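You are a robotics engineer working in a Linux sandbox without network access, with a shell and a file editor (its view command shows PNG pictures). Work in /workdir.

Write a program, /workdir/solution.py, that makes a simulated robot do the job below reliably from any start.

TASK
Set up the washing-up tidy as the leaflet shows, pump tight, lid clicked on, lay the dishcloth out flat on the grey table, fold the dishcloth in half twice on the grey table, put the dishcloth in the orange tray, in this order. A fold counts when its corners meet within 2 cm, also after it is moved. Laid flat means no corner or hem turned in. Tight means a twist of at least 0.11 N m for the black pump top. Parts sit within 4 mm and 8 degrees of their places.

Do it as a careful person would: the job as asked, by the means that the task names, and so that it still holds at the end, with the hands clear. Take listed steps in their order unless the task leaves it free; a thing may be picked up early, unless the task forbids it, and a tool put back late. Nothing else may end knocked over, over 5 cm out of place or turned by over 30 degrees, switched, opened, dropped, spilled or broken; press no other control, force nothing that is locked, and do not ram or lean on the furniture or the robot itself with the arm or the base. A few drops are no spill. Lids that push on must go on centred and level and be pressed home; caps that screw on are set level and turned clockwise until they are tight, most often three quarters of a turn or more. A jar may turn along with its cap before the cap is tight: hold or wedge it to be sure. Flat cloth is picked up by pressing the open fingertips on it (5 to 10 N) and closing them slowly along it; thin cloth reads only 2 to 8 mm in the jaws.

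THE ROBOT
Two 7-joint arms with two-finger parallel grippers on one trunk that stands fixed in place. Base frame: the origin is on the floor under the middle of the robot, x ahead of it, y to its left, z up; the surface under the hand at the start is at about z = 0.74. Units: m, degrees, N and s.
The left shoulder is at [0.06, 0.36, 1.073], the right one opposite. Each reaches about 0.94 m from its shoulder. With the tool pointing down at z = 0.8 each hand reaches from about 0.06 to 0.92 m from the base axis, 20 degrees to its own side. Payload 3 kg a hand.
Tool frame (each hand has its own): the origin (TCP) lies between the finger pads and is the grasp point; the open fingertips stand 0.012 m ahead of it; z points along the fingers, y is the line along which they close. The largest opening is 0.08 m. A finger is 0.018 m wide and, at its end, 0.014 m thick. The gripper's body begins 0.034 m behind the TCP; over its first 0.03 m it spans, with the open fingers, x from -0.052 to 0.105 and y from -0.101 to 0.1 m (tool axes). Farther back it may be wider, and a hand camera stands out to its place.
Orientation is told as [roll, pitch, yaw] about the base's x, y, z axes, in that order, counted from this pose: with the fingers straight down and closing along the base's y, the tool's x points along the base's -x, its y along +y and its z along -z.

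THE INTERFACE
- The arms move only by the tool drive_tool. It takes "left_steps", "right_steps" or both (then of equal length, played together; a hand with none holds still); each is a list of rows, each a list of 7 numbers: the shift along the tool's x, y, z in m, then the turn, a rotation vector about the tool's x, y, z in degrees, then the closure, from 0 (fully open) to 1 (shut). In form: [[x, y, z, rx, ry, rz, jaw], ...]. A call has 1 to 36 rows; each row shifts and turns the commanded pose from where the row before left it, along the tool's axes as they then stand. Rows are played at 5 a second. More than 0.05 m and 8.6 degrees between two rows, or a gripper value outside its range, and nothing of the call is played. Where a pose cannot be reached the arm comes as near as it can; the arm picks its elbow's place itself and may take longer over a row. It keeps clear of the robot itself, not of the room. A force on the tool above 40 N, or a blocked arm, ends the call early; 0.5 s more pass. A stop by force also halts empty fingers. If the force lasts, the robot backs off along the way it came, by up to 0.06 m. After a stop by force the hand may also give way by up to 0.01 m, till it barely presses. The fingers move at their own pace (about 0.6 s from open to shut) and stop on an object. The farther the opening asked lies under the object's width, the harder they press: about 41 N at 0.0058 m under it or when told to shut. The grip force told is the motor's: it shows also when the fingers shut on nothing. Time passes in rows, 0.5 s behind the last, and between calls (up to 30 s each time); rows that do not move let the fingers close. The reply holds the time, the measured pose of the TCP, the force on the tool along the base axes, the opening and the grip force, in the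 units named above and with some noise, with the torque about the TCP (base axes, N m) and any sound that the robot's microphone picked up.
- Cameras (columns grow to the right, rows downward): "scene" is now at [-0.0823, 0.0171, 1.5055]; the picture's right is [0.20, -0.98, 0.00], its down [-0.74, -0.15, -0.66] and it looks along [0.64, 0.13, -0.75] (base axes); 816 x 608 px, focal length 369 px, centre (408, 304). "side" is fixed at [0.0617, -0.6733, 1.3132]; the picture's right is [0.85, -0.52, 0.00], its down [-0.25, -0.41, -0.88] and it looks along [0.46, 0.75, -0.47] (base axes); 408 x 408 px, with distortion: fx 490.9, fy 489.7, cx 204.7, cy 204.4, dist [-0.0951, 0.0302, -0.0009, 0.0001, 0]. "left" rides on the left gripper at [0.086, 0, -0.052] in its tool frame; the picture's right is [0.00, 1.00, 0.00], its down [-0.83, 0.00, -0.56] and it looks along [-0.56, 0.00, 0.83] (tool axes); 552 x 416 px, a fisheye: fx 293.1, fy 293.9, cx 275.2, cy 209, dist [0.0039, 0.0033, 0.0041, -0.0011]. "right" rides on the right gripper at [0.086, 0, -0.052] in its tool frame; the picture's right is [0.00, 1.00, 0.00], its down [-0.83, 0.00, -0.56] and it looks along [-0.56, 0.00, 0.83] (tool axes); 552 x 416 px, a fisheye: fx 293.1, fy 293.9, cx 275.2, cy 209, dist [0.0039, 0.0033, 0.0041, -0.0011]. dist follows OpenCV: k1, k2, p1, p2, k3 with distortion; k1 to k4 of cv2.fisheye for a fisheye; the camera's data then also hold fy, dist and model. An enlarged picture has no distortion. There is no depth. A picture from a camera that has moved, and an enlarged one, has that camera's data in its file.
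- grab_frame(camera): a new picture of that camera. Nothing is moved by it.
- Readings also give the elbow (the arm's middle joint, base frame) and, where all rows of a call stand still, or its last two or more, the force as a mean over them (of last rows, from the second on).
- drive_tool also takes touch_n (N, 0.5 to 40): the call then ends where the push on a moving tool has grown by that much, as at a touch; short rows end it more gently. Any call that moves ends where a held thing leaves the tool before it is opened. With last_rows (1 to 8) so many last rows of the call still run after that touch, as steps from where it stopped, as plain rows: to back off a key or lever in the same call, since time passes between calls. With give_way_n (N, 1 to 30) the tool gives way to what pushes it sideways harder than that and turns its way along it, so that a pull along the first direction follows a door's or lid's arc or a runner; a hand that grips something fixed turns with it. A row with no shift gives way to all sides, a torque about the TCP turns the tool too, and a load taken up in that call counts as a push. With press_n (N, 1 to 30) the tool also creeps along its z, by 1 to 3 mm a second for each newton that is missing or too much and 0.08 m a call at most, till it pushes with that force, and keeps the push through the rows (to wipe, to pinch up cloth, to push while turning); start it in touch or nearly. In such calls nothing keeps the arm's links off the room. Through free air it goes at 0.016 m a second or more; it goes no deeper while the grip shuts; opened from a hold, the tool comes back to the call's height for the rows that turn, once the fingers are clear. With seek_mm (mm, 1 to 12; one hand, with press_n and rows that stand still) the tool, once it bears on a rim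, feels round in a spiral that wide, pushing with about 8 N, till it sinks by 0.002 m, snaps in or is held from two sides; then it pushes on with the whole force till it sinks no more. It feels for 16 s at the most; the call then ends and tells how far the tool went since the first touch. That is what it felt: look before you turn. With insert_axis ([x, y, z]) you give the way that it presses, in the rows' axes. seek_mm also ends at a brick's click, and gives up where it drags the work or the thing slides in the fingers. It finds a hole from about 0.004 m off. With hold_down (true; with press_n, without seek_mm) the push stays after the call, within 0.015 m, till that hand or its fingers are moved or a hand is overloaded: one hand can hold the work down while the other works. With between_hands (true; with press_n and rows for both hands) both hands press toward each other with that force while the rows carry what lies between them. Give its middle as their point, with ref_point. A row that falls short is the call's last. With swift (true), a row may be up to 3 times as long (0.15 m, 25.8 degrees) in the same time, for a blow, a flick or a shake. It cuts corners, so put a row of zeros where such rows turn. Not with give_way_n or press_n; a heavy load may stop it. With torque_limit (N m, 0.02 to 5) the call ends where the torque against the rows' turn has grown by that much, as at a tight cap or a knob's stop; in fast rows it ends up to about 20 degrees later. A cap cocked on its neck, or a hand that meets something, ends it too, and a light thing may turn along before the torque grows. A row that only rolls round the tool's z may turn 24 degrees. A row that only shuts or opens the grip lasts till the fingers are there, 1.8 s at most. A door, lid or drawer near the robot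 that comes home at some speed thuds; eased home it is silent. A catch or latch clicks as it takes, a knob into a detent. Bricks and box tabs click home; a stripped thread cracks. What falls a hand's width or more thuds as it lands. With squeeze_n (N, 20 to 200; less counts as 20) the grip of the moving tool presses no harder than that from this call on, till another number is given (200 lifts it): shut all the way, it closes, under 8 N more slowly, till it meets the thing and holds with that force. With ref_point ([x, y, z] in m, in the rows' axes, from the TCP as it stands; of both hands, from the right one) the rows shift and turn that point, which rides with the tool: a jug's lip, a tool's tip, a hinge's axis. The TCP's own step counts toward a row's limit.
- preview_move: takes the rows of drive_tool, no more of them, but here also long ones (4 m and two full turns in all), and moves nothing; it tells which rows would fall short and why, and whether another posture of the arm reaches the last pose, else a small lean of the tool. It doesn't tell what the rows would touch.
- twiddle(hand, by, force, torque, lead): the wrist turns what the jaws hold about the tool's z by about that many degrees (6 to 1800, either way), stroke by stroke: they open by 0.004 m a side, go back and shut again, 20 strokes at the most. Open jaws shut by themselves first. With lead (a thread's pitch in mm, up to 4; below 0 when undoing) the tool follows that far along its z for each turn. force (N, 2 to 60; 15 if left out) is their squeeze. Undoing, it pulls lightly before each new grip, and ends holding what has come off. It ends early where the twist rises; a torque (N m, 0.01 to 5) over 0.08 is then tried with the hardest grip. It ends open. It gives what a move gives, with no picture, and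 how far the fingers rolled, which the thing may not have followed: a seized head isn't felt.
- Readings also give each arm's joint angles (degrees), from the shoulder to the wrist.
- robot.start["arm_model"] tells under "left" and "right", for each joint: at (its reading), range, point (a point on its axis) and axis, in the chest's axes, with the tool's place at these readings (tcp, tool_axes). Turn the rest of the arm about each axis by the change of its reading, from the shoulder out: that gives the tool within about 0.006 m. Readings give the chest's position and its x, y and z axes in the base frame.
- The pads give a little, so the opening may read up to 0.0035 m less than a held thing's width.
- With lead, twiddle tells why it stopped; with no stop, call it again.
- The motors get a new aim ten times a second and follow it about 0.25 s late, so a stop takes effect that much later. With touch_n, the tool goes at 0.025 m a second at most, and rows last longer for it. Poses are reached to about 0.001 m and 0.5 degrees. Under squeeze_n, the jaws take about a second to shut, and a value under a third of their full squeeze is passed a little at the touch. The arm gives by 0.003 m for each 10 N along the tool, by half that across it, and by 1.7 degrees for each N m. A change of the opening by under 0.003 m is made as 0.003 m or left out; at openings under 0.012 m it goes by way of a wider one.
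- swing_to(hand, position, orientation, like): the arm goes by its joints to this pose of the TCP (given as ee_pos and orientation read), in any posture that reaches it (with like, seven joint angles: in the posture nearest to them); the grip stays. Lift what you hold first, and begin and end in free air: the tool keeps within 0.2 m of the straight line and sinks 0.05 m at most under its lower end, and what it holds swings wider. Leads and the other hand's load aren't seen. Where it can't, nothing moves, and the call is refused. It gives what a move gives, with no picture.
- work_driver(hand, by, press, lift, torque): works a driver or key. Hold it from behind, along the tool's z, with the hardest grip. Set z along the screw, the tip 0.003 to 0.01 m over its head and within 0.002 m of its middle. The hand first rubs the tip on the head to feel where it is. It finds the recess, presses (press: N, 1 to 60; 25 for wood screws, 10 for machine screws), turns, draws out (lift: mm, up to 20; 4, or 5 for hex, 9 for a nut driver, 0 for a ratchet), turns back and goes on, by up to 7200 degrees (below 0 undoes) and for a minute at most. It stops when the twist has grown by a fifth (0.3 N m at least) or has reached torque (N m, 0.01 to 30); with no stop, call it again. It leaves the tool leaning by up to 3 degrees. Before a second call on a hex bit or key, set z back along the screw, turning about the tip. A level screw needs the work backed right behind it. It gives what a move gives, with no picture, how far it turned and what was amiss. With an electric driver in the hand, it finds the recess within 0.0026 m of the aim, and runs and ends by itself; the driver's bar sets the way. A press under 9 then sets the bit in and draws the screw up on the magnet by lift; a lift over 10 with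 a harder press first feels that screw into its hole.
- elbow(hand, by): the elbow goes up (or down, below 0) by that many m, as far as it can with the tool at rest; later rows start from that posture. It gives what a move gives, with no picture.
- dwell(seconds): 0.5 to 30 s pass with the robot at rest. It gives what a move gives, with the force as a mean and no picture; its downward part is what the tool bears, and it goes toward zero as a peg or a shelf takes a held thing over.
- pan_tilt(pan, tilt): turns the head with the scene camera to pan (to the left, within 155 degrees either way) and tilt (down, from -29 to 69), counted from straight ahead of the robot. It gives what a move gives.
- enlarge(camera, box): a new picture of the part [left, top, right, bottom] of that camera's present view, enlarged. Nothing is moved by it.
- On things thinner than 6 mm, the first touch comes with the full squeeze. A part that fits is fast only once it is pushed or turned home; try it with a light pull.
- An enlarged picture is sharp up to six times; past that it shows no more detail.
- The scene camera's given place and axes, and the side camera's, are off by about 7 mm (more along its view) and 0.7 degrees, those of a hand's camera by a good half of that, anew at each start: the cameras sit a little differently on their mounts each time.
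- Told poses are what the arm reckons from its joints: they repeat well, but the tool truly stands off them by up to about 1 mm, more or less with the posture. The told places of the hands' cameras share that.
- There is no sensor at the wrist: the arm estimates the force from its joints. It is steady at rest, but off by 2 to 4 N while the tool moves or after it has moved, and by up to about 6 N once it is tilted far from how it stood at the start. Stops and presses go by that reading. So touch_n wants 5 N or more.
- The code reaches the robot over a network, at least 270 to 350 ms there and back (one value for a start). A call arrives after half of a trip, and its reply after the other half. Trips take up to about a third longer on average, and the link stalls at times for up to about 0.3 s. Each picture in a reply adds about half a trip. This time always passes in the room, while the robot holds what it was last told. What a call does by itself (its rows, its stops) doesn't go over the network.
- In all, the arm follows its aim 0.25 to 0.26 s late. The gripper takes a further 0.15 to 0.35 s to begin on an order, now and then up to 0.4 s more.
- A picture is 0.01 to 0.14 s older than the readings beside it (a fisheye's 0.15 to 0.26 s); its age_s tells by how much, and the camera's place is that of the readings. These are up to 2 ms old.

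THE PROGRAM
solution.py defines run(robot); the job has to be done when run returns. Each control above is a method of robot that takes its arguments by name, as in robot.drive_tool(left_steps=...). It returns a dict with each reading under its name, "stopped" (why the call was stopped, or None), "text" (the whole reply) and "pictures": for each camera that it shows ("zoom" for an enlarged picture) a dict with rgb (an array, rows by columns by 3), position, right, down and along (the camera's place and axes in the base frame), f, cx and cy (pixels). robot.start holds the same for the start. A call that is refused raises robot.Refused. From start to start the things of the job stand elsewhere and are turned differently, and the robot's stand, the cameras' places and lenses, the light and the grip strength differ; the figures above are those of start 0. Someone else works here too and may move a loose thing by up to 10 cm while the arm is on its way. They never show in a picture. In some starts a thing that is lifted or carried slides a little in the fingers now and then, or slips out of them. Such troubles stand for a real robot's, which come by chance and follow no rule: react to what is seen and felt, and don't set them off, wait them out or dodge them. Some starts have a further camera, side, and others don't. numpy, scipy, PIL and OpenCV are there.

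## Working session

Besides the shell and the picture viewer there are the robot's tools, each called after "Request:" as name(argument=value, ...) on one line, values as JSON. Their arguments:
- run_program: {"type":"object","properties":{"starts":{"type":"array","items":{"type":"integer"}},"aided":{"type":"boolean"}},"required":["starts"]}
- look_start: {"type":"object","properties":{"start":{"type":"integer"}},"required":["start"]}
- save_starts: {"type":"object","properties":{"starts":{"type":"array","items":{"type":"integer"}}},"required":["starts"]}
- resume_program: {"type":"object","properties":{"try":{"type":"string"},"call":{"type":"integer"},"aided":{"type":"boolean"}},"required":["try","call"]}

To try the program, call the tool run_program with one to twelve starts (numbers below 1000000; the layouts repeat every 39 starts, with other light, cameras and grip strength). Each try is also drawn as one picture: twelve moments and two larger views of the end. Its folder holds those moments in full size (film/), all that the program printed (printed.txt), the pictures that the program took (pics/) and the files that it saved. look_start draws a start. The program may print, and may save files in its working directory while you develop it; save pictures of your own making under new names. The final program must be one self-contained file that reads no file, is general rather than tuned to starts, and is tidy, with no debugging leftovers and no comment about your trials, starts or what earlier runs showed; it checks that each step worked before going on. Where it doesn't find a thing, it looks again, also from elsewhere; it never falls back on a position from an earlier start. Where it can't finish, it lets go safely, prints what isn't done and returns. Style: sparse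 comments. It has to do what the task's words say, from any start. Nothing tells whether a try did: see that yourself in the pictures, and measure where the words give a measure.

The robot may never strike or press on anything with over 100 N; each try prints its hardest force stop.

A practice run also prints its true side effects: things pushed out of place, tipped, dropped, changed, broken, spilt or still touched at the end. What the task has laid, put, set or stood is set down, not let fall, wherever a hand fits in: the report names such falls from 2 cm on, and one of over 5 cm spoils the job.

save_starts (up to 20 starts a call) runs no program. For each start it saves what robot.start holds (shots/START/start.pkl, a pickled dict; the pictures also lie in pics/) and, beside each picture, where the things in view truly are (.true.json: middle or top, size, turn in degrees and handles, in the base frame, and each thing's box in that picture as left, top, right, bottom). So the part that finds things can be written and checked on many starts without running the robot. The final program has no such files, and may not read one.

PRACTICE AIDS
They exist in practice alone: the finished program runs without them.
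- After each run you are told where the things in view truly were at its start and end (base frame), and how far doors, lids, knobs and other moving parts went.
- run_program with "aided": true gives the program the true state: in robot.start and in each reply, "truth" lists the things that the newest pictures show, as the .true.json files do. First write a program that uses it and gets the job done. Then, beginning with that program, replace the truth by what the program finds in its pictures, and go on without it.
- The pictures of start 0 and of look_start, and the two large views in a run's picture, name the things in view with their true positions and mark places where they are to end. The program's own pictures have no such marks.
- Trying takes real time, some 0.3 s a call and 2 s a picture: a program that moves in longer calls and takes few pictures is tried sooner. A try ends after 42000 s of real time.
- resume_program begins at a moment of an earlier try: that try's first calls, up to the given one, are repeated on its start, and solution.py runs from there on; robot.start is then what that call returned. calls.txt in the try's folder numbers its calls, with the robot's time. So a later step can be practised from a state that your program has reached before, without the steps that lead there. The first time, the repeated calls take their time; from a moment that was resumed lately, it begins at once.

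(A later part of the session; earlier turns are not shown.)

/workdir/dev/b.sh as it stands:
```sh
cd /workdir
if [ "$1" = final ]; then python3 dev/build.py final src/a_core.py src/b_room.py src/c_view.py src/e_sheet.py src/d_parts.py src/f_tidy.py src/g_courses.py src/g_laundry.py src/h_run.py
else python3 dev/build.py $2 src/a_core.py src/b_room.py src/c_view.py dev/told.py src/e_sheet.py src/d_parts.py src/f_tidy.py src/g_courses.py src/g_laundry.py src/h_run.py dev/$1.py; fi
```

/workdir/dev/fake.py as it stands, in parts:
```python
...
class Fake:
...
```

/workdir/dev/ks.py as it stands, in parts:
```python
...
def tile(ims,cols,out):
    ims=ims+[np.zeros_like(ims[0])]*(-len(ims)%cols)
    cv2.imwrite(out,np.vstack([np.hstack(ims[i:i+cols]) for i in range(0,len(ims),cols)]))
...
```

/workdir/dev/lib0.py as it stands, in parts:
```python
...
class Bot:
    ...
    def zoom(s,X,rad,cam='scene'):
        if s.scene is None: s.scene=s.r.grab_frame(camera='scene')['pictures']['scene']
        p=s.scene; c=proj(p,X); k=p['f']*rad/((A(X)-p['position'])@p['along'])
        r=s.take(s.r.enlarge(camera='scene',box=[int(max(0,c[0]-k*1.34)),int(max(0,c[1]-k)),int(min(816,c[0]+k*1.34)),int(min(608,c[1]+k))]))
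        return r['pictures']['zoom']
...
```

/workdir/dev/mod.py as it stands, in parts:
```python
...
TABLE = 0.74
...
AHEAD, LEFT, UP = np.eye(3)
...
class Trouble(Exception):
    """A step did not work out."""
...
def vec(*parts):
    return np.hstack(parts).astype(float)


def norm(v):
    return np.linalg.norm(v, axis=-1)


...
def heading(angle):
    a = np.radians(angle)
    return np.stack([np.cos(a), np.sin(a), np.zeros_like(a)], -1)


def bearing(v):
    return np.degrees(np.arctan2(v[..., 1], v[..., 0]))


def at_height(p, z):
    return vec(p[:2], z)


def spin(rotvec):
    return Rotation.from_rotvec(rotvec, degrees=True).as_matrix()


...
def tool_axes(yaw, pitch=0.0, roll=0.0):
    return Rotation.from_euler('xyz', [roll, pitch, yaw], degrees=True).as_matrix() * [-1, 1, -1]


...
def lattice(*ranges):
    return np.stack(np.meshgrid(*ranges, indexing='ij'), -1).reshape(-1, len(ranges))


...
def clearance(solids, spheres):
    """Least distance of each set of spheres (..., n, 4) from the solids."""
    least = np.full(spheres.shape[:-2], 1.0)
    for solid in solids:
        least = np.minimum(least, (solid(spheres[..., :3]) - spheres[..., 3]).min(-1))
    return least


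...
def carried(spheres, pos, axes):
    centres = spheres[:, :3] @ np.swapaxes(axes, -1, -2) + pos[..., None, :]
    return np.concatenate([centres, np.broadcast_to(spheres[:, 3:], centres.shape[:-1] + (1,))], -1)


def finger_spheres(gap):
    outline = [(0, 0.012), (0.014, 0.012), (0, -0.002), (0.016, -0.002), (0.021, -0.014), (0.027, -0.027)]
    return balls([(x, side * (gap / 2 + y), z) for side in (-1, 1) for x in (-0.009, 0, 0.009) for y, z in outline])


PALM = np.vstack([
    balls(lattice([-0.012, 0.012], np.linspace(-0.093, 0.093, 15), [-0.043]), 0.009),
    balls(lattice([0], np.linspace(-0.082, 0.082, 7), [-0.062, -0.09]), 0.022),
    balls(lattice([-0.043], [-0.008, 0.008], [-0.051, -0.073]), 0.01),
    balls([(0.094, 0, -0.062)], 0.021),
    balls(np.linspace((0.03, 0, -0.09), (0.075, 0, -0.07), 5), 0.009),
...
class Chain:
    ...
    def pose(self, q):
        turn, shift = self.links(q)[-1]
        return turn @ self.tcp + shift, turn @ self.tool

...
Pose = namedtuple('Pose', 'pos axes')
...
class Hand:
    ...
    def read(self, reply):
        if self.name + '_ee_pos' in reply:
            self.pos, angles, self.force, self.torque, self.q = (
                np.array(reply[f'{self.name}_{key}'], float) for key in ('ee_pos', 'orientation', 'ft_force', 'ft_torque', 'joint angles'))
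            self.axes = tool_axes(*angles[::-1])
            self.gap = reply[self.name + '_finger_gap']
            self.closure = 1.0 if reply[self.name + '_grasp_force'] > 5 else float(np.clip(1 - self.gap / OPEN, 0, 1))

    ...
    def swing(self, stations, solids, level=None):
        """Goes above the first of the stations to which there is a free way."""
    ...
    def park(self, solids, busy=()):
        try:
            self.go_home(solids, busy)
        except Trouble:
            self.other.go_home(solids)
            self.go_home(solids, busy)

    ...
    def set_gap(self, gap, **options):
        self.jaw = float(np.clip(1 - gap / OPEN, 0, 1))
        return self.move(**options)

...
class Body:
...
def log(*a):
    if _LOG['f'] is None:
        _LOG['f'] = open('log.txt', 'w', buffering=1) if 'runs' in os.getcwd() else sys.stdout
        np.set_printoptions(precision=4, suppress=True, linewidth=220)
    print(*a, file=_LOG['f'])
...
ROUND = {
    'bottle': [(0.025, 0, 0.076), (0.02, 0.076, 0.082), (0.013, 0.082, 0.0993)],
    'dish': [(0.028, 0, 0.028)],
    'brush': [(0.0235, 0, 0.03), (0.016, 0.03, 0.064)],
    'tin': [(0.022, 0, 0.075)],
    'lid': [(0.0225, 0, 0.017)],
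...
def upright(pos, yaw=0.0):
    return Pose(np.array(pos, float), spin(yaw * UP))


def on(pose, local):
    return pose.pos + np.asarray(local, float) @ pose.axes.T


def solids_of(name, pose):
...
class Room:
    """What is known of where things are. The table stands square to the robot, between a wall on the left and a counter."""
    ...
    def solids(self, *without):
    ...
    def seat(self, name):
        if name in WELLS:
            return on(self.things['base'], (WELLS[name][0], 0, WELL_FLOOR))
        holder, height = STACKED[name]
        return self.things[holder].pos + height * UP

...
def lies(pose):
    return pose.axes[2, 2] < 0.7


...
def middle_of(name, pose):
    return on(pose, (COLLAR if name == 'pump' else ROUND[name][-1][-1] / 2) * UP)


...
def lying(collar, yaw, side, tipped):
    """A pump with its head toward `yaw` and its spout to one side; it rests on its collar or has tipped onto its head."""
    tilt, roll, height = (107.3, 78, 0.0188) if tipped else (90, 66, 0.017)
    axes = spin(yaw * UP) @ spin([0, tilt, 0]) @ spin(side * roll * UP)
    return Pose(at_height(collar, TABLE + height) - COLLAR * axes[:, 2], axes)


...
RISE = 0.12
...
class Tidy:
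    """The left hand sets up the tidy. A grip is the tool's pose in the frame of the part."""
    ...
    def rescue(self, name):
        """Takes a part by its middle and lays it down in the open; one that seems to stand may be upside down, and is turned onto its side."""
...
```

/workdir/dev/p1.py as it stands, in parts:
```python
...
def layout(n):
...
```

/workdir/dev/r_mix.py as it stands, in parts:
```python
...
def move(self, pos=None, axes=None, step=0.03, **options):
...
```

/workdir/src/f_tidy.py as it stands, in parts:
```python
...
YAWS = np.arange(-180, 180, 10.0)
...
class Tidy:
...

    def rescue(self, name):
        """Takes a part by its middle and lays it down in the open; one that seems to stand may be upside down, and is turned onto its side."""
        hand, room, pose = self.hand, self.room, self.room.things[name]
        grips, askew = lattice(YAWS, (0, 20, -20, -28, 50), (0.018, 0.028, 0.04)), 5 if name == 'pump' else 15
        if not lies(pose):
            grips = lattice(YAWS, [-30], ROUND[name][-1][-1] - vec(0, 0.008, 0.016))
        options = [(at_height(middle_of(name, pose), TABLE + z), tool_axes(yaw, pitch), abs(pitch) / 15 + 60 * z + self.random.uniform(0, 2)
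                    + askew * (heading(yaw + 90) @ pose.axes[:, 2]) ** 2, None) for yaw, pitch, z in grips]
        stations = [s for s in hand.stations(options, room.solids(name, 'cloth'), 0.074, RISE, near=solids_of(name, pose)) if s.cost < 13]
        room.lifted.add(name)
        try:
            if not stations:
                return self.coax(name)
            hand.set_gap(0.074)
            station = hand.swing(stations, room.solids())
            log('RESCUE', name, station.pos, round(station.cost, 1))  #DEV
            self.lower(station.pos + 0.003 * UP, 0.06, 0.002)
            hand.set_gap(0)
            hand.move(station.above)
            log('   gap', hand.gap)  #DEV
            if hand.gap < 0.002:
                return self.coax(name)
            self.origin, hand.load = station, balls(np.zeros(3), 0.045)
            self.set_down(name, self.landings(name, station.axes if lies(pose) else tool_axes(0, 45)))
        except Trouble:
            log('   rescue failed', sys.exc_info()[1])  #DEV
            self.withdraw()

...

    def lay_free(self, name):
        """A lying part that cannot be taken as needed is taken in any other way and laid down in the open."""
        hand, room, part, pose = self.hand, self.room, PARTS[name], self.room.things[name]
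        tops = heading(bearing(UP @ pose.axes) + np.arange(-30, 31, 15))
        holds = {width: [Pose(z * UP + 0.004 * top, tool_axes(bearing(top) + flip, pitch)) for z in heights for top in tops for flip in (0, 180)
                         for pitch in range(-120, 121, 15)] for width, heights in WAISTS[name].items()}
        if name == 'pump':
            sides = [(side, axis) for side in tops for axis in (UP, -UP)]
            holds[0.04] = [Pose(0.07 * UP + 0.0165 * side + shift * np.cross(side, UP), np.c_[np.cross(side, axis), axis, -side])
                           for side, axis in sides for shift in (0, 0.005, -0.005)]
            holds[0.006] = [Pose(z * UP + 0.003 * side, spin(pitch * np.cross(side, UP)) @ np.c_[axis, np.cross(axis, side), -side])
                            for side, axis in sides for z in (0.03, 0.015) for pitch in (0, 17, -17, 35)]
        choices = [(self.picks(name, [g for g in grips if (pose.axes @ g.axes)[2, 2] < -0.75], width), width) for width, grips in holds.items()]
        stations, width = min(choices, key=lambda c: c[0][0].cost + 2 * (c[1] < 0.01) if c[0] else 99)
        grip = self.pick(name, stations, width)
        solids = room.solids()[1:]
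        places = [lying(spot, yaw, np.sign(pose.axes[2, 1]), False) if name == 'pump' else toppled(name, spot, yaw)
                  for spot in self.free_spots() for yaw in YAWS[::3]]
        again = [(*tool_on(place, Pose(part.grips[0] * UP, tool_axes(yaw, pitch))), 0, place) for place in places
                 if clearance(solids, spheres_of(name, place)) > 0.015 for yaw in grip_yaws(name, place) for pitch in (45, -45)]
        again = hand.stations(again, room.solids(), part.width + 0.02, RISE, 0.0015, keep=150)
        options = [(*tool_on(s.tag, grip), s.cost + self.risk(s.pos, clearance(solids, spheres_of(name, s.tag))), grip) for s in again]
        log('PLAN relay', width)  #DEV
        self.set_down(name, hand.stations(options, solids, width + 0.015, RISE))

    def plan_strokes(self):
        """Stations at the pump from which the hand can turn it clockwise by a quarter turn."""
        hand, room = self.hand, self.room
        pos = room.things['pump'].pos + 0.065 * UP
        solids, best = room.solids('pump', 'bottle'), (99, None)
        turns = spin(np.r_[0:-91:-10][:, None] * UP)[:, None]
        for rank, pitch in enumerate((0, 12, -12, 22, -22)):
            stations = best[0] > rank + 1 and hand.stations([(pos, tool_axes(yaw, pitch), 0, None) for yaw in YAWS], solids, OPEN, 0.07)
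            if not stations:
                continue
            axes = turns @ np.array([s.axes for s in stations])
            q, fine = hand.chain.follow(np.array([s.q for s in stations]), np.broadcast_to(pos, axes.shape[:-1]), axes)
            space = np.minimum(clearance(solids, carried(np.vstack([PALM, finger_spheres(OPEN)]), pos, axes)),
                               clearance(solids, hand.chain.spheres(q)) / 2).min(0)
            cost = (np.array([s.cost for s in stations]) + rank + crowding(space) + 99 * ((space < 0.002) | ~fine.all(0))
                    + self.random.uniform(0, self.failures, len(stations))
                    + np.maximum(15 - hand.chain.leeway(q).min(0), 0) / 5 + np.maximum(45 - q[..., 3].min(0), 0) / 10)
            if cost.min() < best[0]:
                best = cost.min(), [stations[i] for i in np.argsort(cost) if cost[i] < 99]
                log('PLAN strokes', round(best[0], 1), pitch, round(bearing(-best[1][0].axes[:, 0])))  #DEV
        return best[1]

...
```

```bash
cd /workdir; sed -n 57,68p runs/063_start6004/log.txt | cut -c1-200; grep -n -B22 -A3 "grip on the pump has missed" runs/063_start6037/log.txt | cut -c1-170 | head -75; cd dev; cat > w6.py <<'E'
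from p1 import *
mod.trace=lambda *a:None
n=37
f=Fake(n); body=Body(f); room=layout(n); room.wall=0.5485; job=Tidy(body,room,None); h=body.left
body.right.park(room.solids()); h.park(room.solids())
room.things['bottle']=upright(room.seat('bottle')); room.fitted.append('bottle')
room.things['pump']=lying(vec(0.5474,0.5299,0.757)+0.058*heading(-172),-172,1,False)
print({k:v.pos.round(3) for k,v in room.things.items()})
st=Hand.stations
def stations(s,options,*a,**k):
    r=st(s,options,*a,**k); print('  stations',len(options),'->',len(r),[(round(float(x.cost),1),round(float(x.room),4),round(float(bearing(-x.axes[:,0]))),round(float(np.degrees(np.arcsin(x.axes[2,0]))))) for x in r[:4]]); return r
Hand.stations=stations
job.rescue('pump')
E
python3 w6.py
```

```text
  #27 t71.1 drive[1]  L[0.6006,0.4406,0.8214] o[0.0,-0.2,-39.8] F[0.2,0.5,-1.3] T[-0.06,0.08,-0.04] g0.0478  
  #28 t72.6 drive[1]  L[0.6006,0.4406,0.8214] o[0.0,-0.2,-39.8] F[0.3,0.5,-1.0] T[-0.07,0.09,-0.01] g0.0587  
  #29 t74.3 drive[4]  L[0.6008,0.4403,0.934] o[0.0,-0.1,-39.8] F[0.7,-0.1,-0.3] T[-0.04,0.15,0.03] g0.0587  
  #30 t-1.0 grab_ {'camera': 'left'}   
   SEEN bottle fit 1.69 at [0.6002 0.4417 0.746 ] yaw 0 moved [-0.4  1.1] err [ 0.2 -0.3] true yaw 157 tilt 0 foot 0.746
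  #31 t77.4 drive[1]  L[0.601,0.4403,0.9338] o[0.0,-0.1,-39.8] F[0.1,-0.8,-0.2] T[0.05,0.12,0.01] g0.0000  
   rescue failed there is no free way for the left arm
  #32 t78.4 drive[1]  L[0.6018,0.44,0.9338] o[0.0,-0.1,-39.8] F[1.9,1.2,0.5] T[-0.16,0.29,0.04] g0.0000  
  #33 t80.1 drive[1]  L[0.6017,0.4403,0.934] o[0.0,-0.1,-39.8] F[2.2,1.7,0.9] T[-0.2,0.3,0.02] g0.0800  
  #34 t81.2 drive[1]  L[0.6025,0.4403,0.9395] o[0.1,-0.2,-39.8] F[0.9,2.7,0.3] T[-0.27,0.22,0.0] g0.0800  
TROUBLE the pump cannot be reached
  #35 t82.3 drive[1]  L[0.6024,0.4402,0.9393] o[0.0,-0.1,-39.8] F[0.9,2.7,0.3] T[-0.27,0.25,0.01] g0.0800  
155-   SEEN pump fit 0.78 at [0.7104 0.5006 0.786 ] yaw 91 moved [-1.9 -0.1] err [-3.8 -1.9] true yaw 162 tilt 13 foot 0.788
156-PLAN strokes 0.5 0 -40
157-  #102 t237.1 drive[1]  L[0.7123,0.5008,0.9392] o[0.3,-65.1,-8.2] F[-0.5,1.4,3.5] T[-0.12,0.25,-0.21] g0.0799  
158-  #103 t238.6 swing  L[0.7315,0.453,0.9542] o[-5.0,-60.1,-14.0] F[-1.3,1.5,2.6] T[-0.23,-0.03,0.07] g0.0799  
159-  #104 t240.6 swing  L[0.7066,0.4512,0.9513] o[-11.7,-43.7,-26.3] F[1.2,0.0,0.9] T[0.15,0.05,-0.02] g0.0799  
160-  #105 t242.8 swing  L[0.7176,0.458,0.981] o[-7.7,-13.5,-38.7] F[-0.3,-0.3,0.7] T[0.21,-0.1,-0.16] g0.0799  
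161-  #106 t244.3 swing  L[0.7122,0.5011,0.9208] o[-0.2,-0.1,-40.2] F[-0.7,1.0,0.8] T[-0.08,-0.18,0.18] g0.0799  
162-  #107 t245.3 drive[1]  L[0.7122,0.5008,0.9211] o[-0.2,-0.1,-40.1] F[-0.5,1.2,1.0] T[-0.13,-0.16,0.17] g0.0799  
163-  #108 t248.0 drive[10]  L[0.7123,0.5006,0.9211] o[-0.1,-0.2,-120.1] F[-0.1,-0.4,2.2] T[0.17,0.03,0.12] g0.0799  
164-  #109 t-1.0 grab_ {'camera': 'left'}   
165-  #110 t251.3 drive[10]  L[0.7123,0.5008,0.9214] o[0.1,0.2,-39.9] F[-1.6,1.0,1.3] T[-0.08,-0.08,-0.1] g0.0799  
166-  #111 t-1.0 grab_ {'camera': 'left'}   
167-   SEEN pump fit 0.85 at [0.7117 0.5039 0.786 ] yaw 31 moved [-0.6  3.2] err [ 4.9 -2.7] true yaw 162 tilt 13 foot 0.788
168-   SEEN base fit 0.88 at [0.7077 0.4339 0.74  ] yaw -92 moved [-1.7 -0.2] err [-1.3 -0.1] true yaw -92 tilt 0 foot 0.740
169-  #112 t254.6 drive[8]  L[0.7125,0.5009,0.8511] o[-0.2,0.1,-94.8] F[-1.5,-0.6,1.7] T[0.22,-0.05,0.13] g0.0799  
170-  #113 t256.5 drive[1]  L[0.7126,0.5008,0.8514] o[-0.2,0.1,-95.1] F[-0.5,0.5,2.1] T[0.16,0.09,-0.1] g0.0342  
171-  #114 t257.7 drive[2]  L[0.713,0.5011,0.851] o[-0.1,0.2,-95.0] F[-1.2,0.3,9.8] T[0.12,0.12,0.03] g0.0342  
172-  #115 t259.5 drive[5]  L[0.7128,0.5006,0.851] o[0.1,0.0,-130.0] F[-1.8,-1.1,9.9] T[-0.03,0.11,0.01] g0.0342  
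173-   stroke late 55 turn 35 force 10 twist 0.01 z 0.8510
174-  #116 t261.3 drive[2]  L[0.7123,0.5002,0.8508] o[0.2,0.1,-130.0] F[-0.7,0.8,0.8] T[0.06,-0.14,0.07] g0.0796  
175-  #117 t264.4 drive[12]  L[0.7123,0.501,0.8509] o[0.1,0.2,-39.9] F[-1.3,-0.5,1.2] T[0.02,-0.08,0.02] g0.0796  
176-  #118 t266.2 drive[1]  L[0.7122,0.5011,0.8508] o[0.2,0.2,-40.0] F[-1.2,-0.4,1.2] T[0.01,-0.04,-0.01] g0.0378  
177:TROUBLE the grip on the pump has missed
178-  #119 t267.2 drive[1]  L[0.7122,0.5011,0.8508] o[0.2,0.2,-40.0] F[-1.4,-0.3,1.1] T[0.0,-0.07,0.01] g0.0378  
179-  #120 t269.1 drive[1]  L[0.7122,0.501,0.8508] o[0.1,0.2,-40.0] F[-1.4,-0.5,1.1] T[0.0,-0.07,0.01] g0.0799  
180-  #121 t270.8 drive[5]  L[0.7116,0.501,0.9402] o[0.1,0.2,-40.0] F[-1.2,0.2,0.3] T[0.1,0.03,0.06] g0.0799  
--
190-   SEEN tin fit 2.14 at [0.6054 0.3574 0.74  ] yaw 0 err [-0.6 -1.6] true yaw 165 tilt 0 foot 0.740
191-   SEEN lid fit 2.06 at [0.4668 0.6081 0.74  ] yaw 0 err [-1.2 -0.9] true yaw -18 tilt 0 foot 0.740
192-   SEEN block fit 2.11 at [0.5372 0.4441 0.74  ] yaw 29 err [-0.8 -0.9] true yaw -61 tilt 0 foot 0.740
193-   SEEN brush fit 1.32 at [0.514  0.5247 0.74  ] yaw 0 err [-1.  -1.3] true yaw 150 tilt 0 foot 0.740
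194-PLAN strokes 0.3 0 -100
195-  #128 t285.9 drive[1]  L[0.6233,0.4042,1.1244] o[0.2,11.9,-119.9] F[-0.3,0.7,1.5] T[0.07,0.02,-0.03] g0.0799  
196-  #129 t288.0 swing  L[0.7116,0.5041,0.9209] o[0.0,0.1,-100.2] F[-1.2,1.0,0.3] T[0.07,-0.21,0.05] g0.0799  
197-  #130 t289.0 drive[1]  L[0.7114,0.5038,0.9208] o[0.1,0.1,-100.2] F[-1.3,0.9,0.9] T[0.07,-0.18,0.05] g0.0799  
198-  #131 t291.7 drive[10]  L[0.7113,0.504,0.9209] o[0.0,0.0,179.8] F[-1.5,-0.2,1.6] T[0.28,0.04,0.05] g0.0799  
199-  #132 t-1.0 grab_ {'camera': 'left'}   
200-  #133 t295.0 drive[10]  L[0.7117,0.504,0.9214] o[0.3,-0.1,-99.9] F[0.0,0.0,0.8] T[0.16,0.0,0.04] g0.0799  
201-  #134 t-1.0 grab_ {'camera': 'left'}   
202-   SEEN pump fit 0.81 at [0.7071 0.4993 0.786 ] yaw -1 moved [-4.3 -4.5] err [-2.4 -8.9] true yaw 132 tilt 11 foot 0.789
203-   SEEN base fit 0.89 at [0.7084 0.4342 0.74  ] yaw -92 moved [-0.2  0.4] err [-0.6  0.2] true yaw -92 tilt 0 foot 0.740
204-  #135 t297.6 drive[5]  L[0.7071,0.4995,0.8503] o[0.1,0.0,-127.5] F[-0.8,0.8,1.8] T[0.01,-0.03,0.27] g0.0799  
205-  #136 t299.2 drive[1]  L[0.7071,0.4994,0.8507] o[0.1,0.0,-127.4] F[-0.5,1.0,1.7] T[0.01,-0.07,0.26] g0.0328  
206-  #137 t300.4 drive[2]  L[0.7076,0.4997,0.8497] o[0.2,0.1,-127.4] F[-0.1,1.5,7.1] T[0.01,0.02,0.29] g0.0328  
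207-  #138 t302.8 drive[8]  L[0.7075,0.5011,0.85] o[-0.3,0.0,170.1] F[-1.6,2.2,6.8] T[-0.06,0.15,-0.05] g0.0328  
208-   stroke late 28 turn 62 force 7 twist -0.05 z 0.8500
209-  #139 t304.5 drive[2]  L[0.7069,0.4993,0.8508] o[-0.2,0.1,170.1] F[-0.7,1.1,1.1] T[-0.18,0.11,0.1] g0.0799  
210-  #140 t307.7 drive[12]  L[0.7071,0.4988,0.8516] o[0.3,-0.1,-100.0] F[-0.5,-0.1,1.6] T[0.3,0.0,0.1] g0.0799  
211-  #141 t309.3 drive[1]  L[0.7077,0.4992,0.8547] o[0.2,-0.2,-100.2] F[0.5,0.7,6.8] T[-0.1,0.17,0.02] g0.0360  
212:TROUBLE the grip on the pump has missed
213-  #142 t310.3 drive[1]  L[0.7076,0.4991,0.855] o[0.0,-0.2,-100.2] F[-0.1,1.1,1.8] T[0.02,0.17,0.02] g0.0360  
214-  #143 t311.9 drive[1]  L[0.7076,0.4991,0.855] o[0.0,-0.2,-100.2] F[-0.3,1.2,1.3] T[-0.01,0.19,0.02] g0.0799  
215-  #144 t313.6 drive[5]  L[0.7077,0.4994,0.9407] o[0.0,-0.2,-100.1] F[-0.7,1.3,0.2] T[-0.13,-0.03,-0.12] g0.0799  
{'base': array([0.605, 0.371, 0.74 ]), 'bottle': array([0.601, 0.441, 0.746]), 'dish': array([0.429, 0.419, 0.74 ]), 'tin': array([0.59 , 0.195, 0.74 ]), 'brush': array([0.372, 0.255, 0.74 ]), 'pump': array([0.547, 0.53 , 0.757]), 'lid': array([0.488, 0.29 , 0.74 ]), 'block': array([0.512, 0.369, 0.74 ]), 'tray': array([ 0.602, -0.159,  0.74 ])}
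  stations 540 -> 0 []
  stations 95 -> 0 []
   rescue failed there is no free way for the left arm
```

```bash
cd /workdir; ls runs/060_start37/pics | sed -n 1,60p | grep png | tr '\n' ' '; python3 - <<'E'
from PIL import Image
import glob
f=sorted(glob.glob('/workdir/runs/063_start6004/pics/*zoom.png'))
ims=[Image.open(x).convert('RGB').resize((600,540)) for x in (f[6],f[7],f[8])]
W=Image.new('RGB',(1800,540))
for i,m in enumerate(ims): W.paste(m,(600*i,0))
W.save('/workdir/pics/w6.png')
E
```

```text
000_left.png 000_right.png 000_scene.png 000_side.png 003_zoom.png 006_zoom.png 008_zoom.png 011_zoom.png 014_zoom.png 016_zoom.png 021_left.png 029_left.png 038_left.png 056_zoom.png 059_zoom.png 061_zoom.png 067_left.png 100_zoom.png 103_zoom.png 105_zoom.png 110_left.png 117_left.png 149_left.png 157_left.png 159_left.png 228_left.png 230_left.png 251_left.png 253_left.png 261_left.png 
```

View /workdir/pics/w6.png

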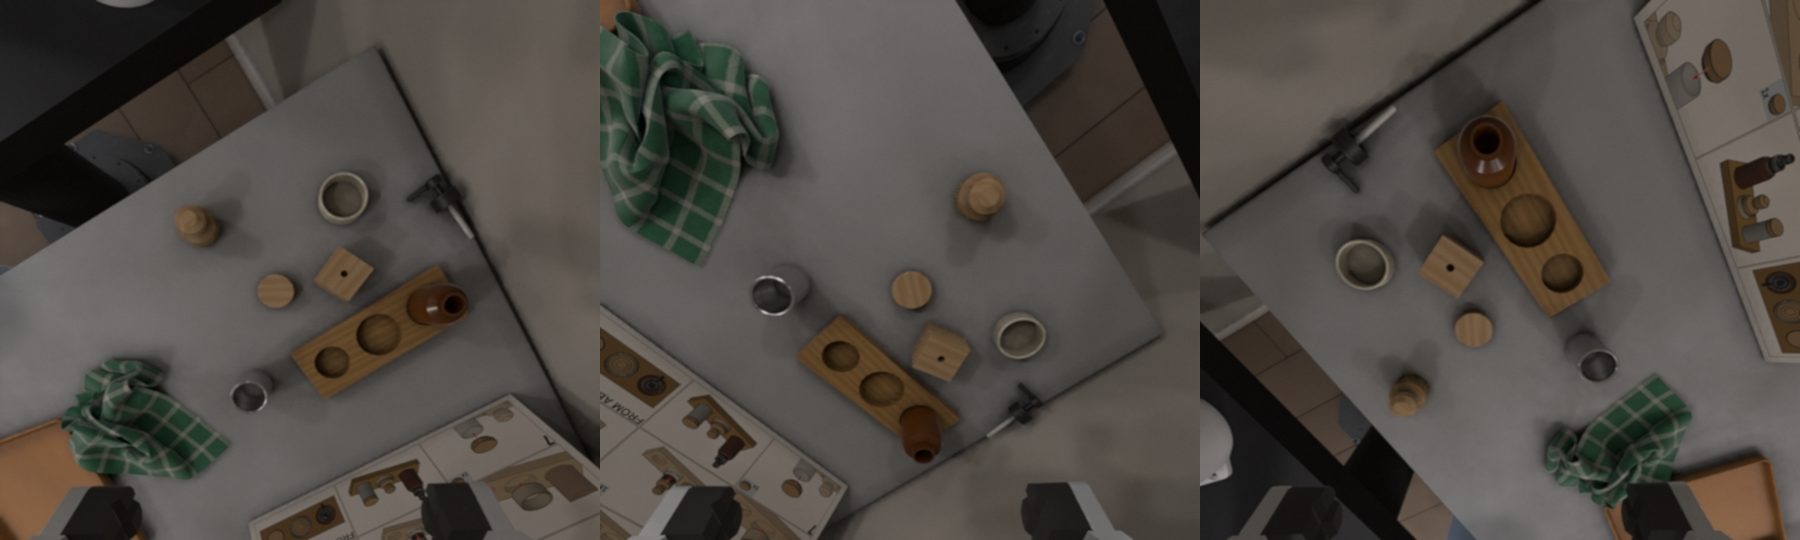

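```bash
cd /workdir; cat > dev/r_wall.py <<'E'
def run(robot):
    body, room = Body(robot), Room()
    t = next(t for t in robot.start['truth'] if t['name'] == 'grey table')['top']
    room.front, room.wall = t[0] - 0.357, t[1] + 0.459
    hand = body.left; hand.set_gap(0)
    body.right.park(room.solids())
    options = [(vec(x, room.wall - 0.04, z), tool_axes(yaw, pitch), 0, None) for x in (0.45, 0.5, 0.55) for z in (0.95, 1.0, 1.05) for yaw, pitch in ((90, -75), (-90, 75))]
    hand.swing(hand.stations(options, room.solids(), 0, 0.0), room.solids())
    for _ in range(2):
        start = hand.aim.pos
        r = hand.move(start + 0.07 * LEFT, step=0.002, touch_n=6)
        tip = carried(finger_spheres(0), hand.pos, hand.axes)[:, 1].max()
        print('stopped', r['stopped'], 'force', hand.force, 'tip y %.4f, beyond the table edge %.4f' % (tip, tip - t[1] - 0.445))
        hand.move(start)
E
sh dev/b.sh r_wall
```

```text
(no output)
```

Request:
run_program(starts=[6004,6037,6006], aided=true)

```text
start 6004: the program ran to its end; ended at 18 s after 7 calls; force stops 0; side effects: none; picture: runs/064_start6004/film.png
truly, at the start (base frame, m): tidy base middle [0.605, 0.371, 0.751], turned -87.0 degrees; brown soap bottle middle [0.725, 0.374, 0.789], turned 158.0 degrees; brush dish middle [0.429, 0.419, 0.754], turned -164.0 degrees; steel tin middle [0.59, 0.195, 0.777], turned 52.0 degrees; round pot brush middle [0.372, 0.255, 0.772], turned -81.0 degrees; black pump top middle [0.506, 0.515, 0.754], turned -83.0 degrees; wooden tin lid middle [0.488, 0.29, 0.748], turned 66.0 degrees; dishcloth middle [0.541, 0.021, 0.757], its own corners [[0.512, 0.043, 0.741], [0.477, -0.019, 0.749], [0.538, -0.08, 0.745], [0.652, 0.116,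 0.741]], 31% lying open; grey table top [0.648, 0.09, 0.74], turned -90.0 degrees; tray top [0.602, -0.159, 0.744], turned -98.0 degrees; pump block middle [0.512, 0.369, 0.768], turned -65.0 degrees; orange tray middle [0.602, -0.159, 0.751], turned -98.0 degrees; tidy leaflet middle [0.874, 0.274, 0.873], turned -90.0 degrees
truly, at the end (base frame, m): tidy base middle [0.605, 0.371, 0.751], turned -87.0 degrees; brown soap bottle middle [0.725, 0.374, 0.789], turned 158.0 degrees; brush dish middle [0.429, 0.419, 0.754], turned -164.0 degrees; steel tin middle [0.59, 0.195, 0.777], turned 52.0 degrees; round pot brush middle [0.372, 0.255, 0.772], turned -81.0 degrees; black pump top middle [0.506, 0.515, 0.754], turned -83.0 degrees; wooden tin lid middle [0.488, 0.29, 0.748], turned 66.0 degrees; dishcloth middle [0.541, 0.021, 0.757], its own corners [[0.512, 0.043, 0.741], [0.477, -0.019, 0.749], [0.538, -0.08, 0.745], [0.652, 0.116, 0.741]], 31% lying open; grey table top [0.648, 0.09, 0.74], turned -90.0 degrees; tray top [0.602, -0.159, 0.744], turned -98.0 degrees; pump block middle [0.512, 0.369, 0.768], turned -65.0 degrees; drip stand insert middle [0.774, -0.635, 0.937], turned -90.0 degrees; drip stand middle [0.779, -0.635, 0.926], turned -90.0 degrees
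stopped stopped in row 17 (left hand): the force on the tool changed by as much as was asked; the commanded pose now lies on the row's line, as far along as the tool got force [-1.8  1.2  0.9] tip y 0.5493, beyond the table edge 0.0143
stopped stopped in row 16 (left hand): the force on the tool changed by as much as was asked; the commanded pose now lies on the row's line, as far along as the tool got force [-0.6  0.7  0.3] tip y 0.5492, beyond the table edge 0.0142

start 6037: the program ran to its end; ended at 17 s after 7 calls; force stops 0; side effects: none; picture: runs/064_start6037/film.png
truly, at the start (base frame, m): tidy base middle [0.71, 0.435, 0.751], turned -93.0 degrees; brown soap bottle middle [0.814, 0.458, 0.789], turned 61.0 degrees; brush dish middle [0.509, 0.351, 0.754], turned 28.0 degrees; steel tin middle [0.606, 0.359, 0.777], turned 165.0 degrees; round pot brush middle [0.515, 0.526, 0.772], turned 150.0 degrees; black pump top middle [0.658, 0.625, 0.754], turned 52.0 degrees; wooden tin lid middle [0.468, 0.609, 0.748], turned -18.0 degrees; dishcloth middle [0.689, 0.142, 0.755], its own corners [[0.643, 0.145, 0.741], [0.668, 0.044, 0.747], [0.702, 0.046, 0.741], [0.685, 0.199, 0.742]], 32% lying open; grey table top [0.748, 0.19, 0.74], turned -90.0 degrees; tray top [0.536, -0.13, 0.744], turned -95.0 degrees; pump block middle [0.538, 0.445, 0.768], turned -61.0 degrees; orange tray middle [0.536, -0.13, 0.751], turned -95.0 degrees
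truly, at the end (base frame, m): tidy base middle [0.71, 0.435, 0.751], turned -93.0 degrees; brown soap bottle middle [0.814, 0.458, 0.789], turned 61.0 degrees; brush dish middle [0.509, 0.351, 0.754], turned 28.0 degrees; steel tin middle [0.606, 0.359, 0.777], turned 165.0 degrees; round pot brush middle [0.515, 0.526, 0.772], turned 150.0 degrees; black pump top middle [0.658, 0.625, 0.754], turned 52.0 degrees; wooden tin lid middle [0.468, 0.609, 0.748], turned -18.0 degrees; dishcloth middle [0.689, 0.142, 0.755], its own corners [[0.643, 0.145, 0.741], [0.668, 0.044, 0.747], [0.702, 0.046, 0.741], [0.685, 0.199, 0.742]], 32% lying open; grey table top [0.748, 0.19, 0.74], turned -90.0 degrees; tray top [0.536, -0.13, 0.744], turned -95.0 degrees; pump block middle [0.538, 0.445, 0.768], turned -61.0 degrees
stopped stopped in row 17 (left hand): the force on the tool changed by as much as was asked; the commanded pose now lies on the row's line, as far along as the tool got force [-1.4  0.   5.1] tip y 0.6498, beyond the table edge 0.0148
stopped stopped in row 16 (left hand): the force on the tool changed by as much as was asked; the commanded pose now lies on the row's line, as far along as the tool got force [-1.2 -0.5  6.1] tip y 0.6498, beyond the table edge 0.0148

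start 6006: the program ran to its end; ended at 18 s after 7 calls; force stops 0; side effects: none; picture: runs/064_start6006/film.png
truly, at the start (base frame, m): tidy base middle [0.737, 0.398, 0.751], turned 91.0 degrees; brown soap bottle middle [0.527, 0.503, 0.789], turned 24.0 degrees; brush dish middle [0.478, 0.295, 0.754], turned 95.0 degrees; steel tin middle [0.61, 0.525, 0.777], turned -11.0 degrees; round pot brush middle [0.485, 0.383, 0.772], turned 107.0 degrees; black pump top middle [0.606, 0.327, 0.754], turned -64.0 degrees; wooden tin lid middle [0.639, 0.242, 0.748], turned -25.0 degrees; dishcloth middle [0.654, 0.066, 0.756], its own corners [[0.624, 0.073, 0.741], [0.607, 0.003, 0.748], [0.685, -0.021, 0.741], [0.691, 0.191, 0.741]], 28% lying open; grey table top [0.748, 0.14, 0.74], turned -90.0 degrees; tray top [0.556, -0.181, 0.744], turned -96.0 degrees; pump block middle [0.589, 0.422, 0.768], turned -72.0 degrees; orange tray middle [0.556, -0.181, 0.751], turned -96.0 degrees
truly, at the end (base frame, m): tidy base middle [0.737, 0.398, 0.751], turned 91.0 degrees; brown soap bottle middle [0.527, 0.503, 0.789], turned 24.0 degrees; brush dish middle [0.478, 0.295, 0.754], turned 95.0 degrees; steel tin middle [0.61, 0.525, 0.777], turned -11.0 degrees; round pot brush middle [0.485, 0.383, 0.772], turned 107.0 degrees; black pump top middle [0.606, 0.327, 0.754], turned -64.0 degrees; wooden tin lid middle [0.639, 0.242, 0.748], turned -25.0 degrees; dishcloth middle [0.654, 0.066, 0.756], its own corners [[0.624, 0.073, 0.741], [0.607, 0.003, 0.748], [0.685, -0.021, 0.741], [0.691, 0.191, 0.741]], 28% lying open; grey table top [0.748, 0.14, 0.74], turned -90.0 degrees; tray top [0.556, -0.181, 0.744], turned -96.0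 degrees; pump block middle [0.589, 0.422, 0.768], turned -72.0 degrees
stopped stopped in row 17 (left hand): the force on the tool changed by as much as was asked; the commanded pose now lies on the row's line, as far along as the tool got force [ 0.3 -4.3  3.4] tip y 0.6006, beyond the table edge 0.0156
stopped stopped in row 17 (left hand): the force on the tool changed by as much as was asked; the commanded pose now lies on the row's line, as far along as the tool got force [-1.  -4.1  4.7] tip y 0.6007, beyond the table edge 0.0157
```

```bash
cd /workdir; python3 - <<'E'
p='src/f_tidy.py'; s=open(p).read()
old=s[s.index("            holds[0.04] = [Pose(0.07"):s.index("            holds[0.006] =")]
new='''            # Taken by its ends, the head is held above the tube or beside it.
            holds[0.04] = [Pose(0.07 * UP + high * side + shift * np.cross(side, UP), spin(skew * side) @ np.c_[np.cross(side, axis), axis, -side])
                           for side, axis in sides for skew in (0, 8, -8)
                           for high, shift in ((0.0165, 0), (0.0165, 0.005), (0.0165, -0.005), (0.009, 0.0135), (0.009, -0.0135))]
'''
s=s.replace(old,new)
s=s.replace("tops = heading(bearing(UP @ pose.axes) + np.arange(-30, 31, 15))","tops = heading(bearing(UP @ pose.axes) + np.arange(-30, 31, 7.5 if name == 'pump' else 15))")
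open(p,'w').write(s)
E
sh dev/b.sh r_mix mod; sh dev/b.sh final; cd dev; cat > w7.py <<'E'
from p1 import *
mod.trace=lambda *a:None; mod.log=lambda *a:None
rng=np.random.default_rng(1)
for n in map(int,sys.argv[1:]):
  for seated in (1,0):
    out=[]
    for k in range(6):
        f=Fake(n); body=Body(f); room=layout(n); room.wall-=0.0005; job=Tidy(body,room,None); h=body.left; job.random=rng
        body.right.park(room.solids()); h.park(room.solids())
        if seated: room.things['bottle']=upright(room.seat('bottle')); room.fitted.append('bottle')
        p=room.things['pump']; room.things['pump']=lying(middle_of('pump',p)+vec(rng.normal(0,.0015,2),0)+0.001*LEFT,bearing(p.axes[:,2])+rng.normal(0,2),1,False)
        got=[]
        def pick(name,stations,width):
            if stations: s=stations[0]; got.append('L%g c%.1f r%.0f h%.0f'%(1000*width,s.cost,1000*s.room,1000*norm(s.tag.pos[:2])))
            else: got.append('L-')
            raise Trouble()
        job.pick=pick; t0=time.time()
        with suppress(Trouble): job.lay_free('pump')
        def swing(stations,*a):
            got.append(('%s c%.1f'%('C' if stations[0].tag is not None else 'R',stations[0].cost)) if stations else '-'); raise Trouble()
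        h.swing=swing; job.withdraw=lambda:None
        job.rescue('pump')
        out.append(' '.join(got))
    print(n,'seated' if seated else 'loose ',' | '.join(out),'%.1fs'%(time.time()-t0),flush=True)
E
for n in 9 12 25 31 33 37; do python3 w7.py $n > /tmp/w7_$n.txt & done; wait; cat /tmp/w7_*.txt
```

```text
12 seated L40 c0.5 r17 h17 R c2.9 | L40 c0.5 r19 h17 R c3.5 | L40 c0.5 r19 h17 R c3.4 | L40 c0.5 r19 h17 R c3.7 | L40 c0.5 r18 h17 R c3.4 | L40 c0.6 r16 h16 R c3.0 1.2s
12 loose  L40 c0.5 r19 h17 R c3.5 | L40 c0.5 r19 h17 R c3.2 | L40 c0.5 r19 h17 R c3.2 | L40 c0.6 r16 h16 R c3.3 | L40 c0.5 r19 h17 R c3.5 | L40 c0.5 r19 h17 R c3.8 0.4s
25 seated L- R c10.3 | L- R c8.6 | L- R c9.3 | L- R c9.9 | L- R c10.9 | L- R c10.5 0.5s
25 loose  L- R c10.0 | L- R c11.1 | L- R c9.7 | L- R c9.8 | L- R c8.5 | L- R c10.0 0.5s
31 seated L- R c9.6 | L- R c8.4 | L- R c8.8 | L- R c9.4 | L- R c10.2 | L- R c9.5 0.5s
31 loose  L40 c2.5 r4 h17 R c8.5 | L40 c2.2 r5 h17 R c9.2 | L40 c2.2 r5 h17 R c9.2 | L40 c1.7 r8 h17 R c7.7 | L40 c2.3 r5 h17 R c8.4 | L40 c1.6 r11 h17 R c8.3 0.5s
33 seated L40 c2.3 r7 h16 R c8.5 | L40 c2.3 r7 h16 R c7.4 | L40 c2.3 r7 h16 R c7.9 | L40 c3.3 r2 h16 R c8.6 | L40 c2.4 r7 h16 R c8.0 | L40 c1.9 r11 h17 R c8.3 0.9s
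33 loose  L40 c3.2 r3 h16 C c-0.0 | L40 c3.1 r3 h16 R c12.0 | L40 c2.8 r4 h16 R c12.6 | L40 c2.8 r4 h16 R c11.5 | L40 c2.8 r4 h16 R c12.1 | L40 c3.9 r3 h16 C c0.5 1.7s
37 seated L- - | L- C c4.3 | L40 c3.3 r3 h16 - | L- C c3.7 | L40 c3.3 r2 h16 C c3.8 | L- C c4.8 0.9s
37 loose  L- C c1.7 | L- C c1.6 | L40 c3.2 r2 h17 C c1.6 | L- C c1.3 | L- C c1.3 | L- C c2.1 0.8s
9 seated L40 c0.8 r15 h16 R c8.7 | L40 c0.9 r14 h16 R c7.7 | L40 c0.8 r15 h16 R c8.3 | L40 c0.8 r15 h16 R c8.3 | L40 c0.8 r15 h16 R c8.5 | L40 c0.9 r14 h16 R c8.5 0.9s
9 loose  L40 c0.8 r15 h16 R c8.5 | L40 c0.8 r15 h16 R c8.1 | L40 c0.9 r14 h16 R c8.0 | L40 c0.9 r14 h16 R c8.3 | L40 c0.9 r14 h16 R c8.7 | L40 c0.8 r14 h16 R c8.3 0.7s
```

```bash
cd /workdir/dev; cat > w8.py <<'E'
from p1 import *
mod.trace=lambda *a:None; mod.log=lambda *a:None
n=37
f=Fake(n); body=Body(f); room=layout(n); room.wall=0.5485; job=Tidy(body,room,None); h=body.left
body.right.park(room.solids()); h.park(room.solids())
room.things['pump']=P=lying(vec(0.5474,0.5299,0.757)+0.058*heading(-172),-172,1,False)
for seated in (0,1):
  if seated: room.things['bottle']=upright(room.seat('bottle'))
  names=['table','wall']+[k for k in room.things if k!='pump']
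  S=[room.solids()[:1],room.solids()[1:2]]+[solids_of(k,room.things[k]) for k in names[2:]]
  for off,z in ((0,.034),(.007,.034),(.013,.026),(.013,.02)):
    G=lattice(np.arange(-180,180,4.),np.arange(-40,70,3.),(0,)); A=np.array([tool_axes(*g) for g in G])
    pos=at_height(on(P,0.07*UP),TABLE+z)-off*LEFT
    sp=carried(np.vstack([PALM,finger_spheres(0.06)]),np.tile(pos,(len(A),1)),A)
    C=np.array([clearance(s,sp) for s in S]); c=C.min(0)
    for lab,m in (('cam out',G[:,0]>0),('cam wall',G[:,0]<0)):
        i=np.flatnonzero(m)[np.argsort(-c[m])[0]]
        st=h.stations([(pos,A[j],0,tuple(G[j])) for j in np.flatnonzero(m&(c>0.002))],room.solids('pump'),0.06,RISE,0.0015,keep=150)
        print(seated,off,z,lab,G[i],'%.4f'%c[i],[(names[k],round(float(C[k,i]),4)) for k in np.argsort(C[:,i])[:3]],'n',(c[m]>0.002).sum(),'stations',[(tuple(map(int,s.tag)),round(float(s.room),4)) for s in st[:1]])
E
python3 w8.py
```

```text
0 0 0.034 cam out [ 88. -28.   0.] 0.0038 [('dish', 0.0038), ('wall', 0.004), ('block', 0.0064)] n 5 stations [((92, -28, 0), 0.0031)]
0 0 0.034 cam wall [-84.  56.   0.] 0.0062 [('wall', 0.0062), ('block', 0.0102), ('table', 0.0169)] n 11 stations [((-92, 56, 0), 0.0062)]
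0 0.007 0.034 cam out [ 84. -25.   0.] 0.0047 [('block', 0.0047), ('dish', 0.0049), ('wall', 0.0072)] n 6 stations [((84, -22, 0), 0.0039)]
0 0.007 0.034 cam wall [-88.  56.   0.] 0.0083 [('block', 0.0083), ('dish', 0.0104), ('wall', 0.0132)] n 28 stations [((-92, 53, 0), 0.0073)]
0 0.013 0.026 cam out [ 80. -19.   0.] 0.0062 [('dish', 0.0062), ('wall', 0.0063), ('block', 0.0074)] n 7 stations [((80, -19, 0), 0.0062)]
0 0.013 0.026 cam wall [-76.  50.   0.] 0.0078 [('wall', 0.0078), ('dish', 0.0082), ('block', 0.0088)] n 24 stations [((-76, 50, 0), 0.0078)]
0 0.013 0.02 cam out [ 80. -16.   0.] 0.0031 [('wall', 0.0031), ('dish', 0.0057), ('table', 0.006)] n 4 stations [((80, -16, 0), 0.0031)]
0 0.013 0.02 cam wall [-88.  50.   0.] 0.0054 [('table', 0.0054), ('block', 0.0061), ('dish', 0.0073)] n 10 stations [((-60, 47, 0), 0.0035)]
1 0 0.034 cam out [ 88. -28.   0.] 0.0038 [('dish', 0.0038), ('wall', 0.004), ('block', 0.0064)] n 5 stations [((92, -28, 0), 0.0031)]
1 0 0.034 cam wall [-96.  56.   0.] 0.0027 [('bottle', 0.0027), ('dish', 0.0043), ('wall', 0.0062)] n 2 stations [((-100, 56, 0), 0.0022)]
1 0.007 0.034 cam out [ 84. -25.   0.] 0.0047 [('block', 0.0047), ('dish', 0.0049), ('wall', 0.0072)] n 6 stations [((84, -22, 0), 0.0039)]
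1 0.007 0.034 cam wall [-100.   53.    0.] 0.0043 [('dish', 0.0043), ('bottle', 0.0049), ('wall', 0.0074)] n 7 stations [((-100, 53, 0), 0.0043)]
1 0.013 0.026 cam out [ 80. -19.   0.] 0.0062 [('dish', 0.0062), ('wall', 0.0063), ('block', 0.0074)] n 7 stations [((80, -19, 0), 0.0062)]
1 0.013 0.026 cam wall [-96.  47.   0.] 0.0011 [('bottle', 0.0011), ('wall', 0.0017), ('dish', 0.0031)] n 0 stations []
1 0.013 0.02 cam out [ 80. -16.   0.] 0.0031 [('wall', 0.0031), ('dish', 0.0057), ('table', 0.006)] n 4 stations [((80, -16, 0), 0.0031)]
1 0.013 0.02 cam wall [-96.  47.   0.] 0.0011 [('bottle', 0.0011), ('dish', 0.0016), ('wall', 0.0017)] n 0 stations []
```

```bash
cd /workdir; python3 - <<'E'
p='src/f_tidy.py'; s=open(p).read()
o=open('/tmp/src_060/f_tidy.py').read()
cut=lambda t,a,b:t[t.index(a):t.index(b)]
s=s.replace(cut(s,"    def lay_free(","    def plan_strokes("),cut(o,"    def lay_free(","    def plan_strokes("))
old=cut(s,"    def rescue(","        room.lifted.add(name)\n        try:")
new='''    def snatches(self, name):
        """Stations from which to close the fingers on a part's middle; in a tight spot, at any lean and a little off the middle."""
        pose, solids = self.room.things[name], self.room.solids(name, 'cloth')
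        own, askew = solids_of(name, pose), 5 if name == 'pump' else 15
        choices = [lattice(YAWS, [-30], ROUND[name][-1][-1] - vec(0, 0.008, 0.016), [0])]
        if lies(pose):
            choices = [lattice(YAWS, (0, 20, -20), (0.018, 0.028, 0.04), [0]),
                       self.random.uniform((-180, -30, 0.018, -0.014), (180, 58, 0.04, 0.014), (30000, 4))]
        for tight, grips in enumerate(choices):
            yaw, pitch, z, offset = grips.T
            pos = at_height(middle_of(name, pose), TABLE) + z[:, None] * UP + offset[:, None] * heading(yaw)
            axes = spin(yaw[:, None] * UP) @ spin(pitch[:, None] * LEFT) @ tool_axes(0)
            costs = np.abs(pitch) / 15 + 60 * z + 80 * np.abs(offset) + askew * (heading(yaw + 90) @ pose.axes[:, 2]) ** 2
            costs += 4 * (clearance(own, carried(finger_spheres(0.074), pos, axes)) < 0.001) if tight else self.random.uniform(0, 2, len(z))
            stations = self.hand.stations(list(zip(pos, axes, costs, grips)), solids, 0.074, RISE, 0.003 - 0.001 * tight, near=own)
            stations = [station for station in stations if station.cost < 13 + 3 * tight]
            if stations:
                return stations
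        return []

    def rescue(self, name):
        """Takes a part by its middle and lays it down in the open; one that seems to stand may be upside down, and is turned onto its side."""
        hand, room, pose, stations = self.hand, self.room, self.room.things[name], self.snatches(name)
'''
s=s.replace(old,new)
s=s.replace("log('RESCUE', name, station.pos, round(station.cost, 1))","log('RESCUE', name, station.pos, round(station.cost, 1), station.tag)")
open(p,'w').write(s)
E
sh dev/b.sh r_mix mod; sh dev/b.sh final; cd dev; sed -i "s/got.append(('%s c%.1f'%('C' if stations\[0\].tag is not None else 'R',stations\[0\].cost)) if stations else '-')/got.append(('%s c%.1f r%.0f %s'%('C' if len(stations[0].tag)==3 else 'R',stations[0].cost,1000*stations[0].room,(stations[0].tag*np.r_[1,1,1000,1000][-len(stations[0].tag):]).round().astype(int).tolist())) if stations else '-')/; s/for seated in (1,0)/for seated in (1,)/; s/' | '.join/'\\\\n   '.join/" w7.py; rm /tmp/w7_*; for n in 25 31 33 37; do python3 w7.py $n > /tmp/w7_$n.txt & done; wait; cat /tmp/w7_*.txt
```

```text
25 seated L- R c7.9 r5 [106, -15, 20, -14]
   L- R c7.9 r6 [103, -18, 22, -9]
   L- R c7.6 r5 [107, -20, 21, -6]
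   L- R c7.7 r5 [106, -26, 20, -1]
   L- R c7.8 r5 [107, -22, 25, -5]
   L- R c7.9 r8 [106, -27, 34, -1] 2.2s
31 seated L- R c8.4 r6 [88, -13, 24, -12]
   L- R c9.1 r4 [90, -20, 28, 0]
   L- R c9.0 r3 [90, -20, 18, 0]
   L- R c10.4 r3 [90, -20, 40, 0]
   L- R c8.7 r4 [80, -20, 18, 0]
   L- R c8.4 r5 [90, -20, 28, 0] 0.1s
33 seated L40 c6.1 r6 h17 R c7.5 r10 [109, -26, 28, -7]
   L40 c5.7 r8 h17 R c9.6 r4 [90, -20, 18, 0]
   L40 c6.3 r6 h17 R c9.5 r4 [90, -20, 18, 0]
   L40 c5.7 r8 h17 R c9.2 r4 [90, -20, 18, 0]
   L40 c5.8 r9 h17 R c8.8 r4 [100, -20, 18, 0]
   L40 c7.3 r3 h17 R c8.5 r4 [100, -20, 18, 0] 0.1s
37 seated L- R c12.3 r2 [75, -18, 30, -13]
   L- R c11.8 r3 [81, -19, 21, -12]
   L- R c11.9 r2 [79, -19, 20, -12]
   L- R c12.1 r3 [81, -21, 26, -7]
   L- R c11.5 r3 [80, -19, 24, -9]
   L- R c12.9 r4 [-114, 49, 40, 13] 2.2s
```

```bash
cd /workdir; sh dev/b.sh r_mix
```

```text
(no output)
```

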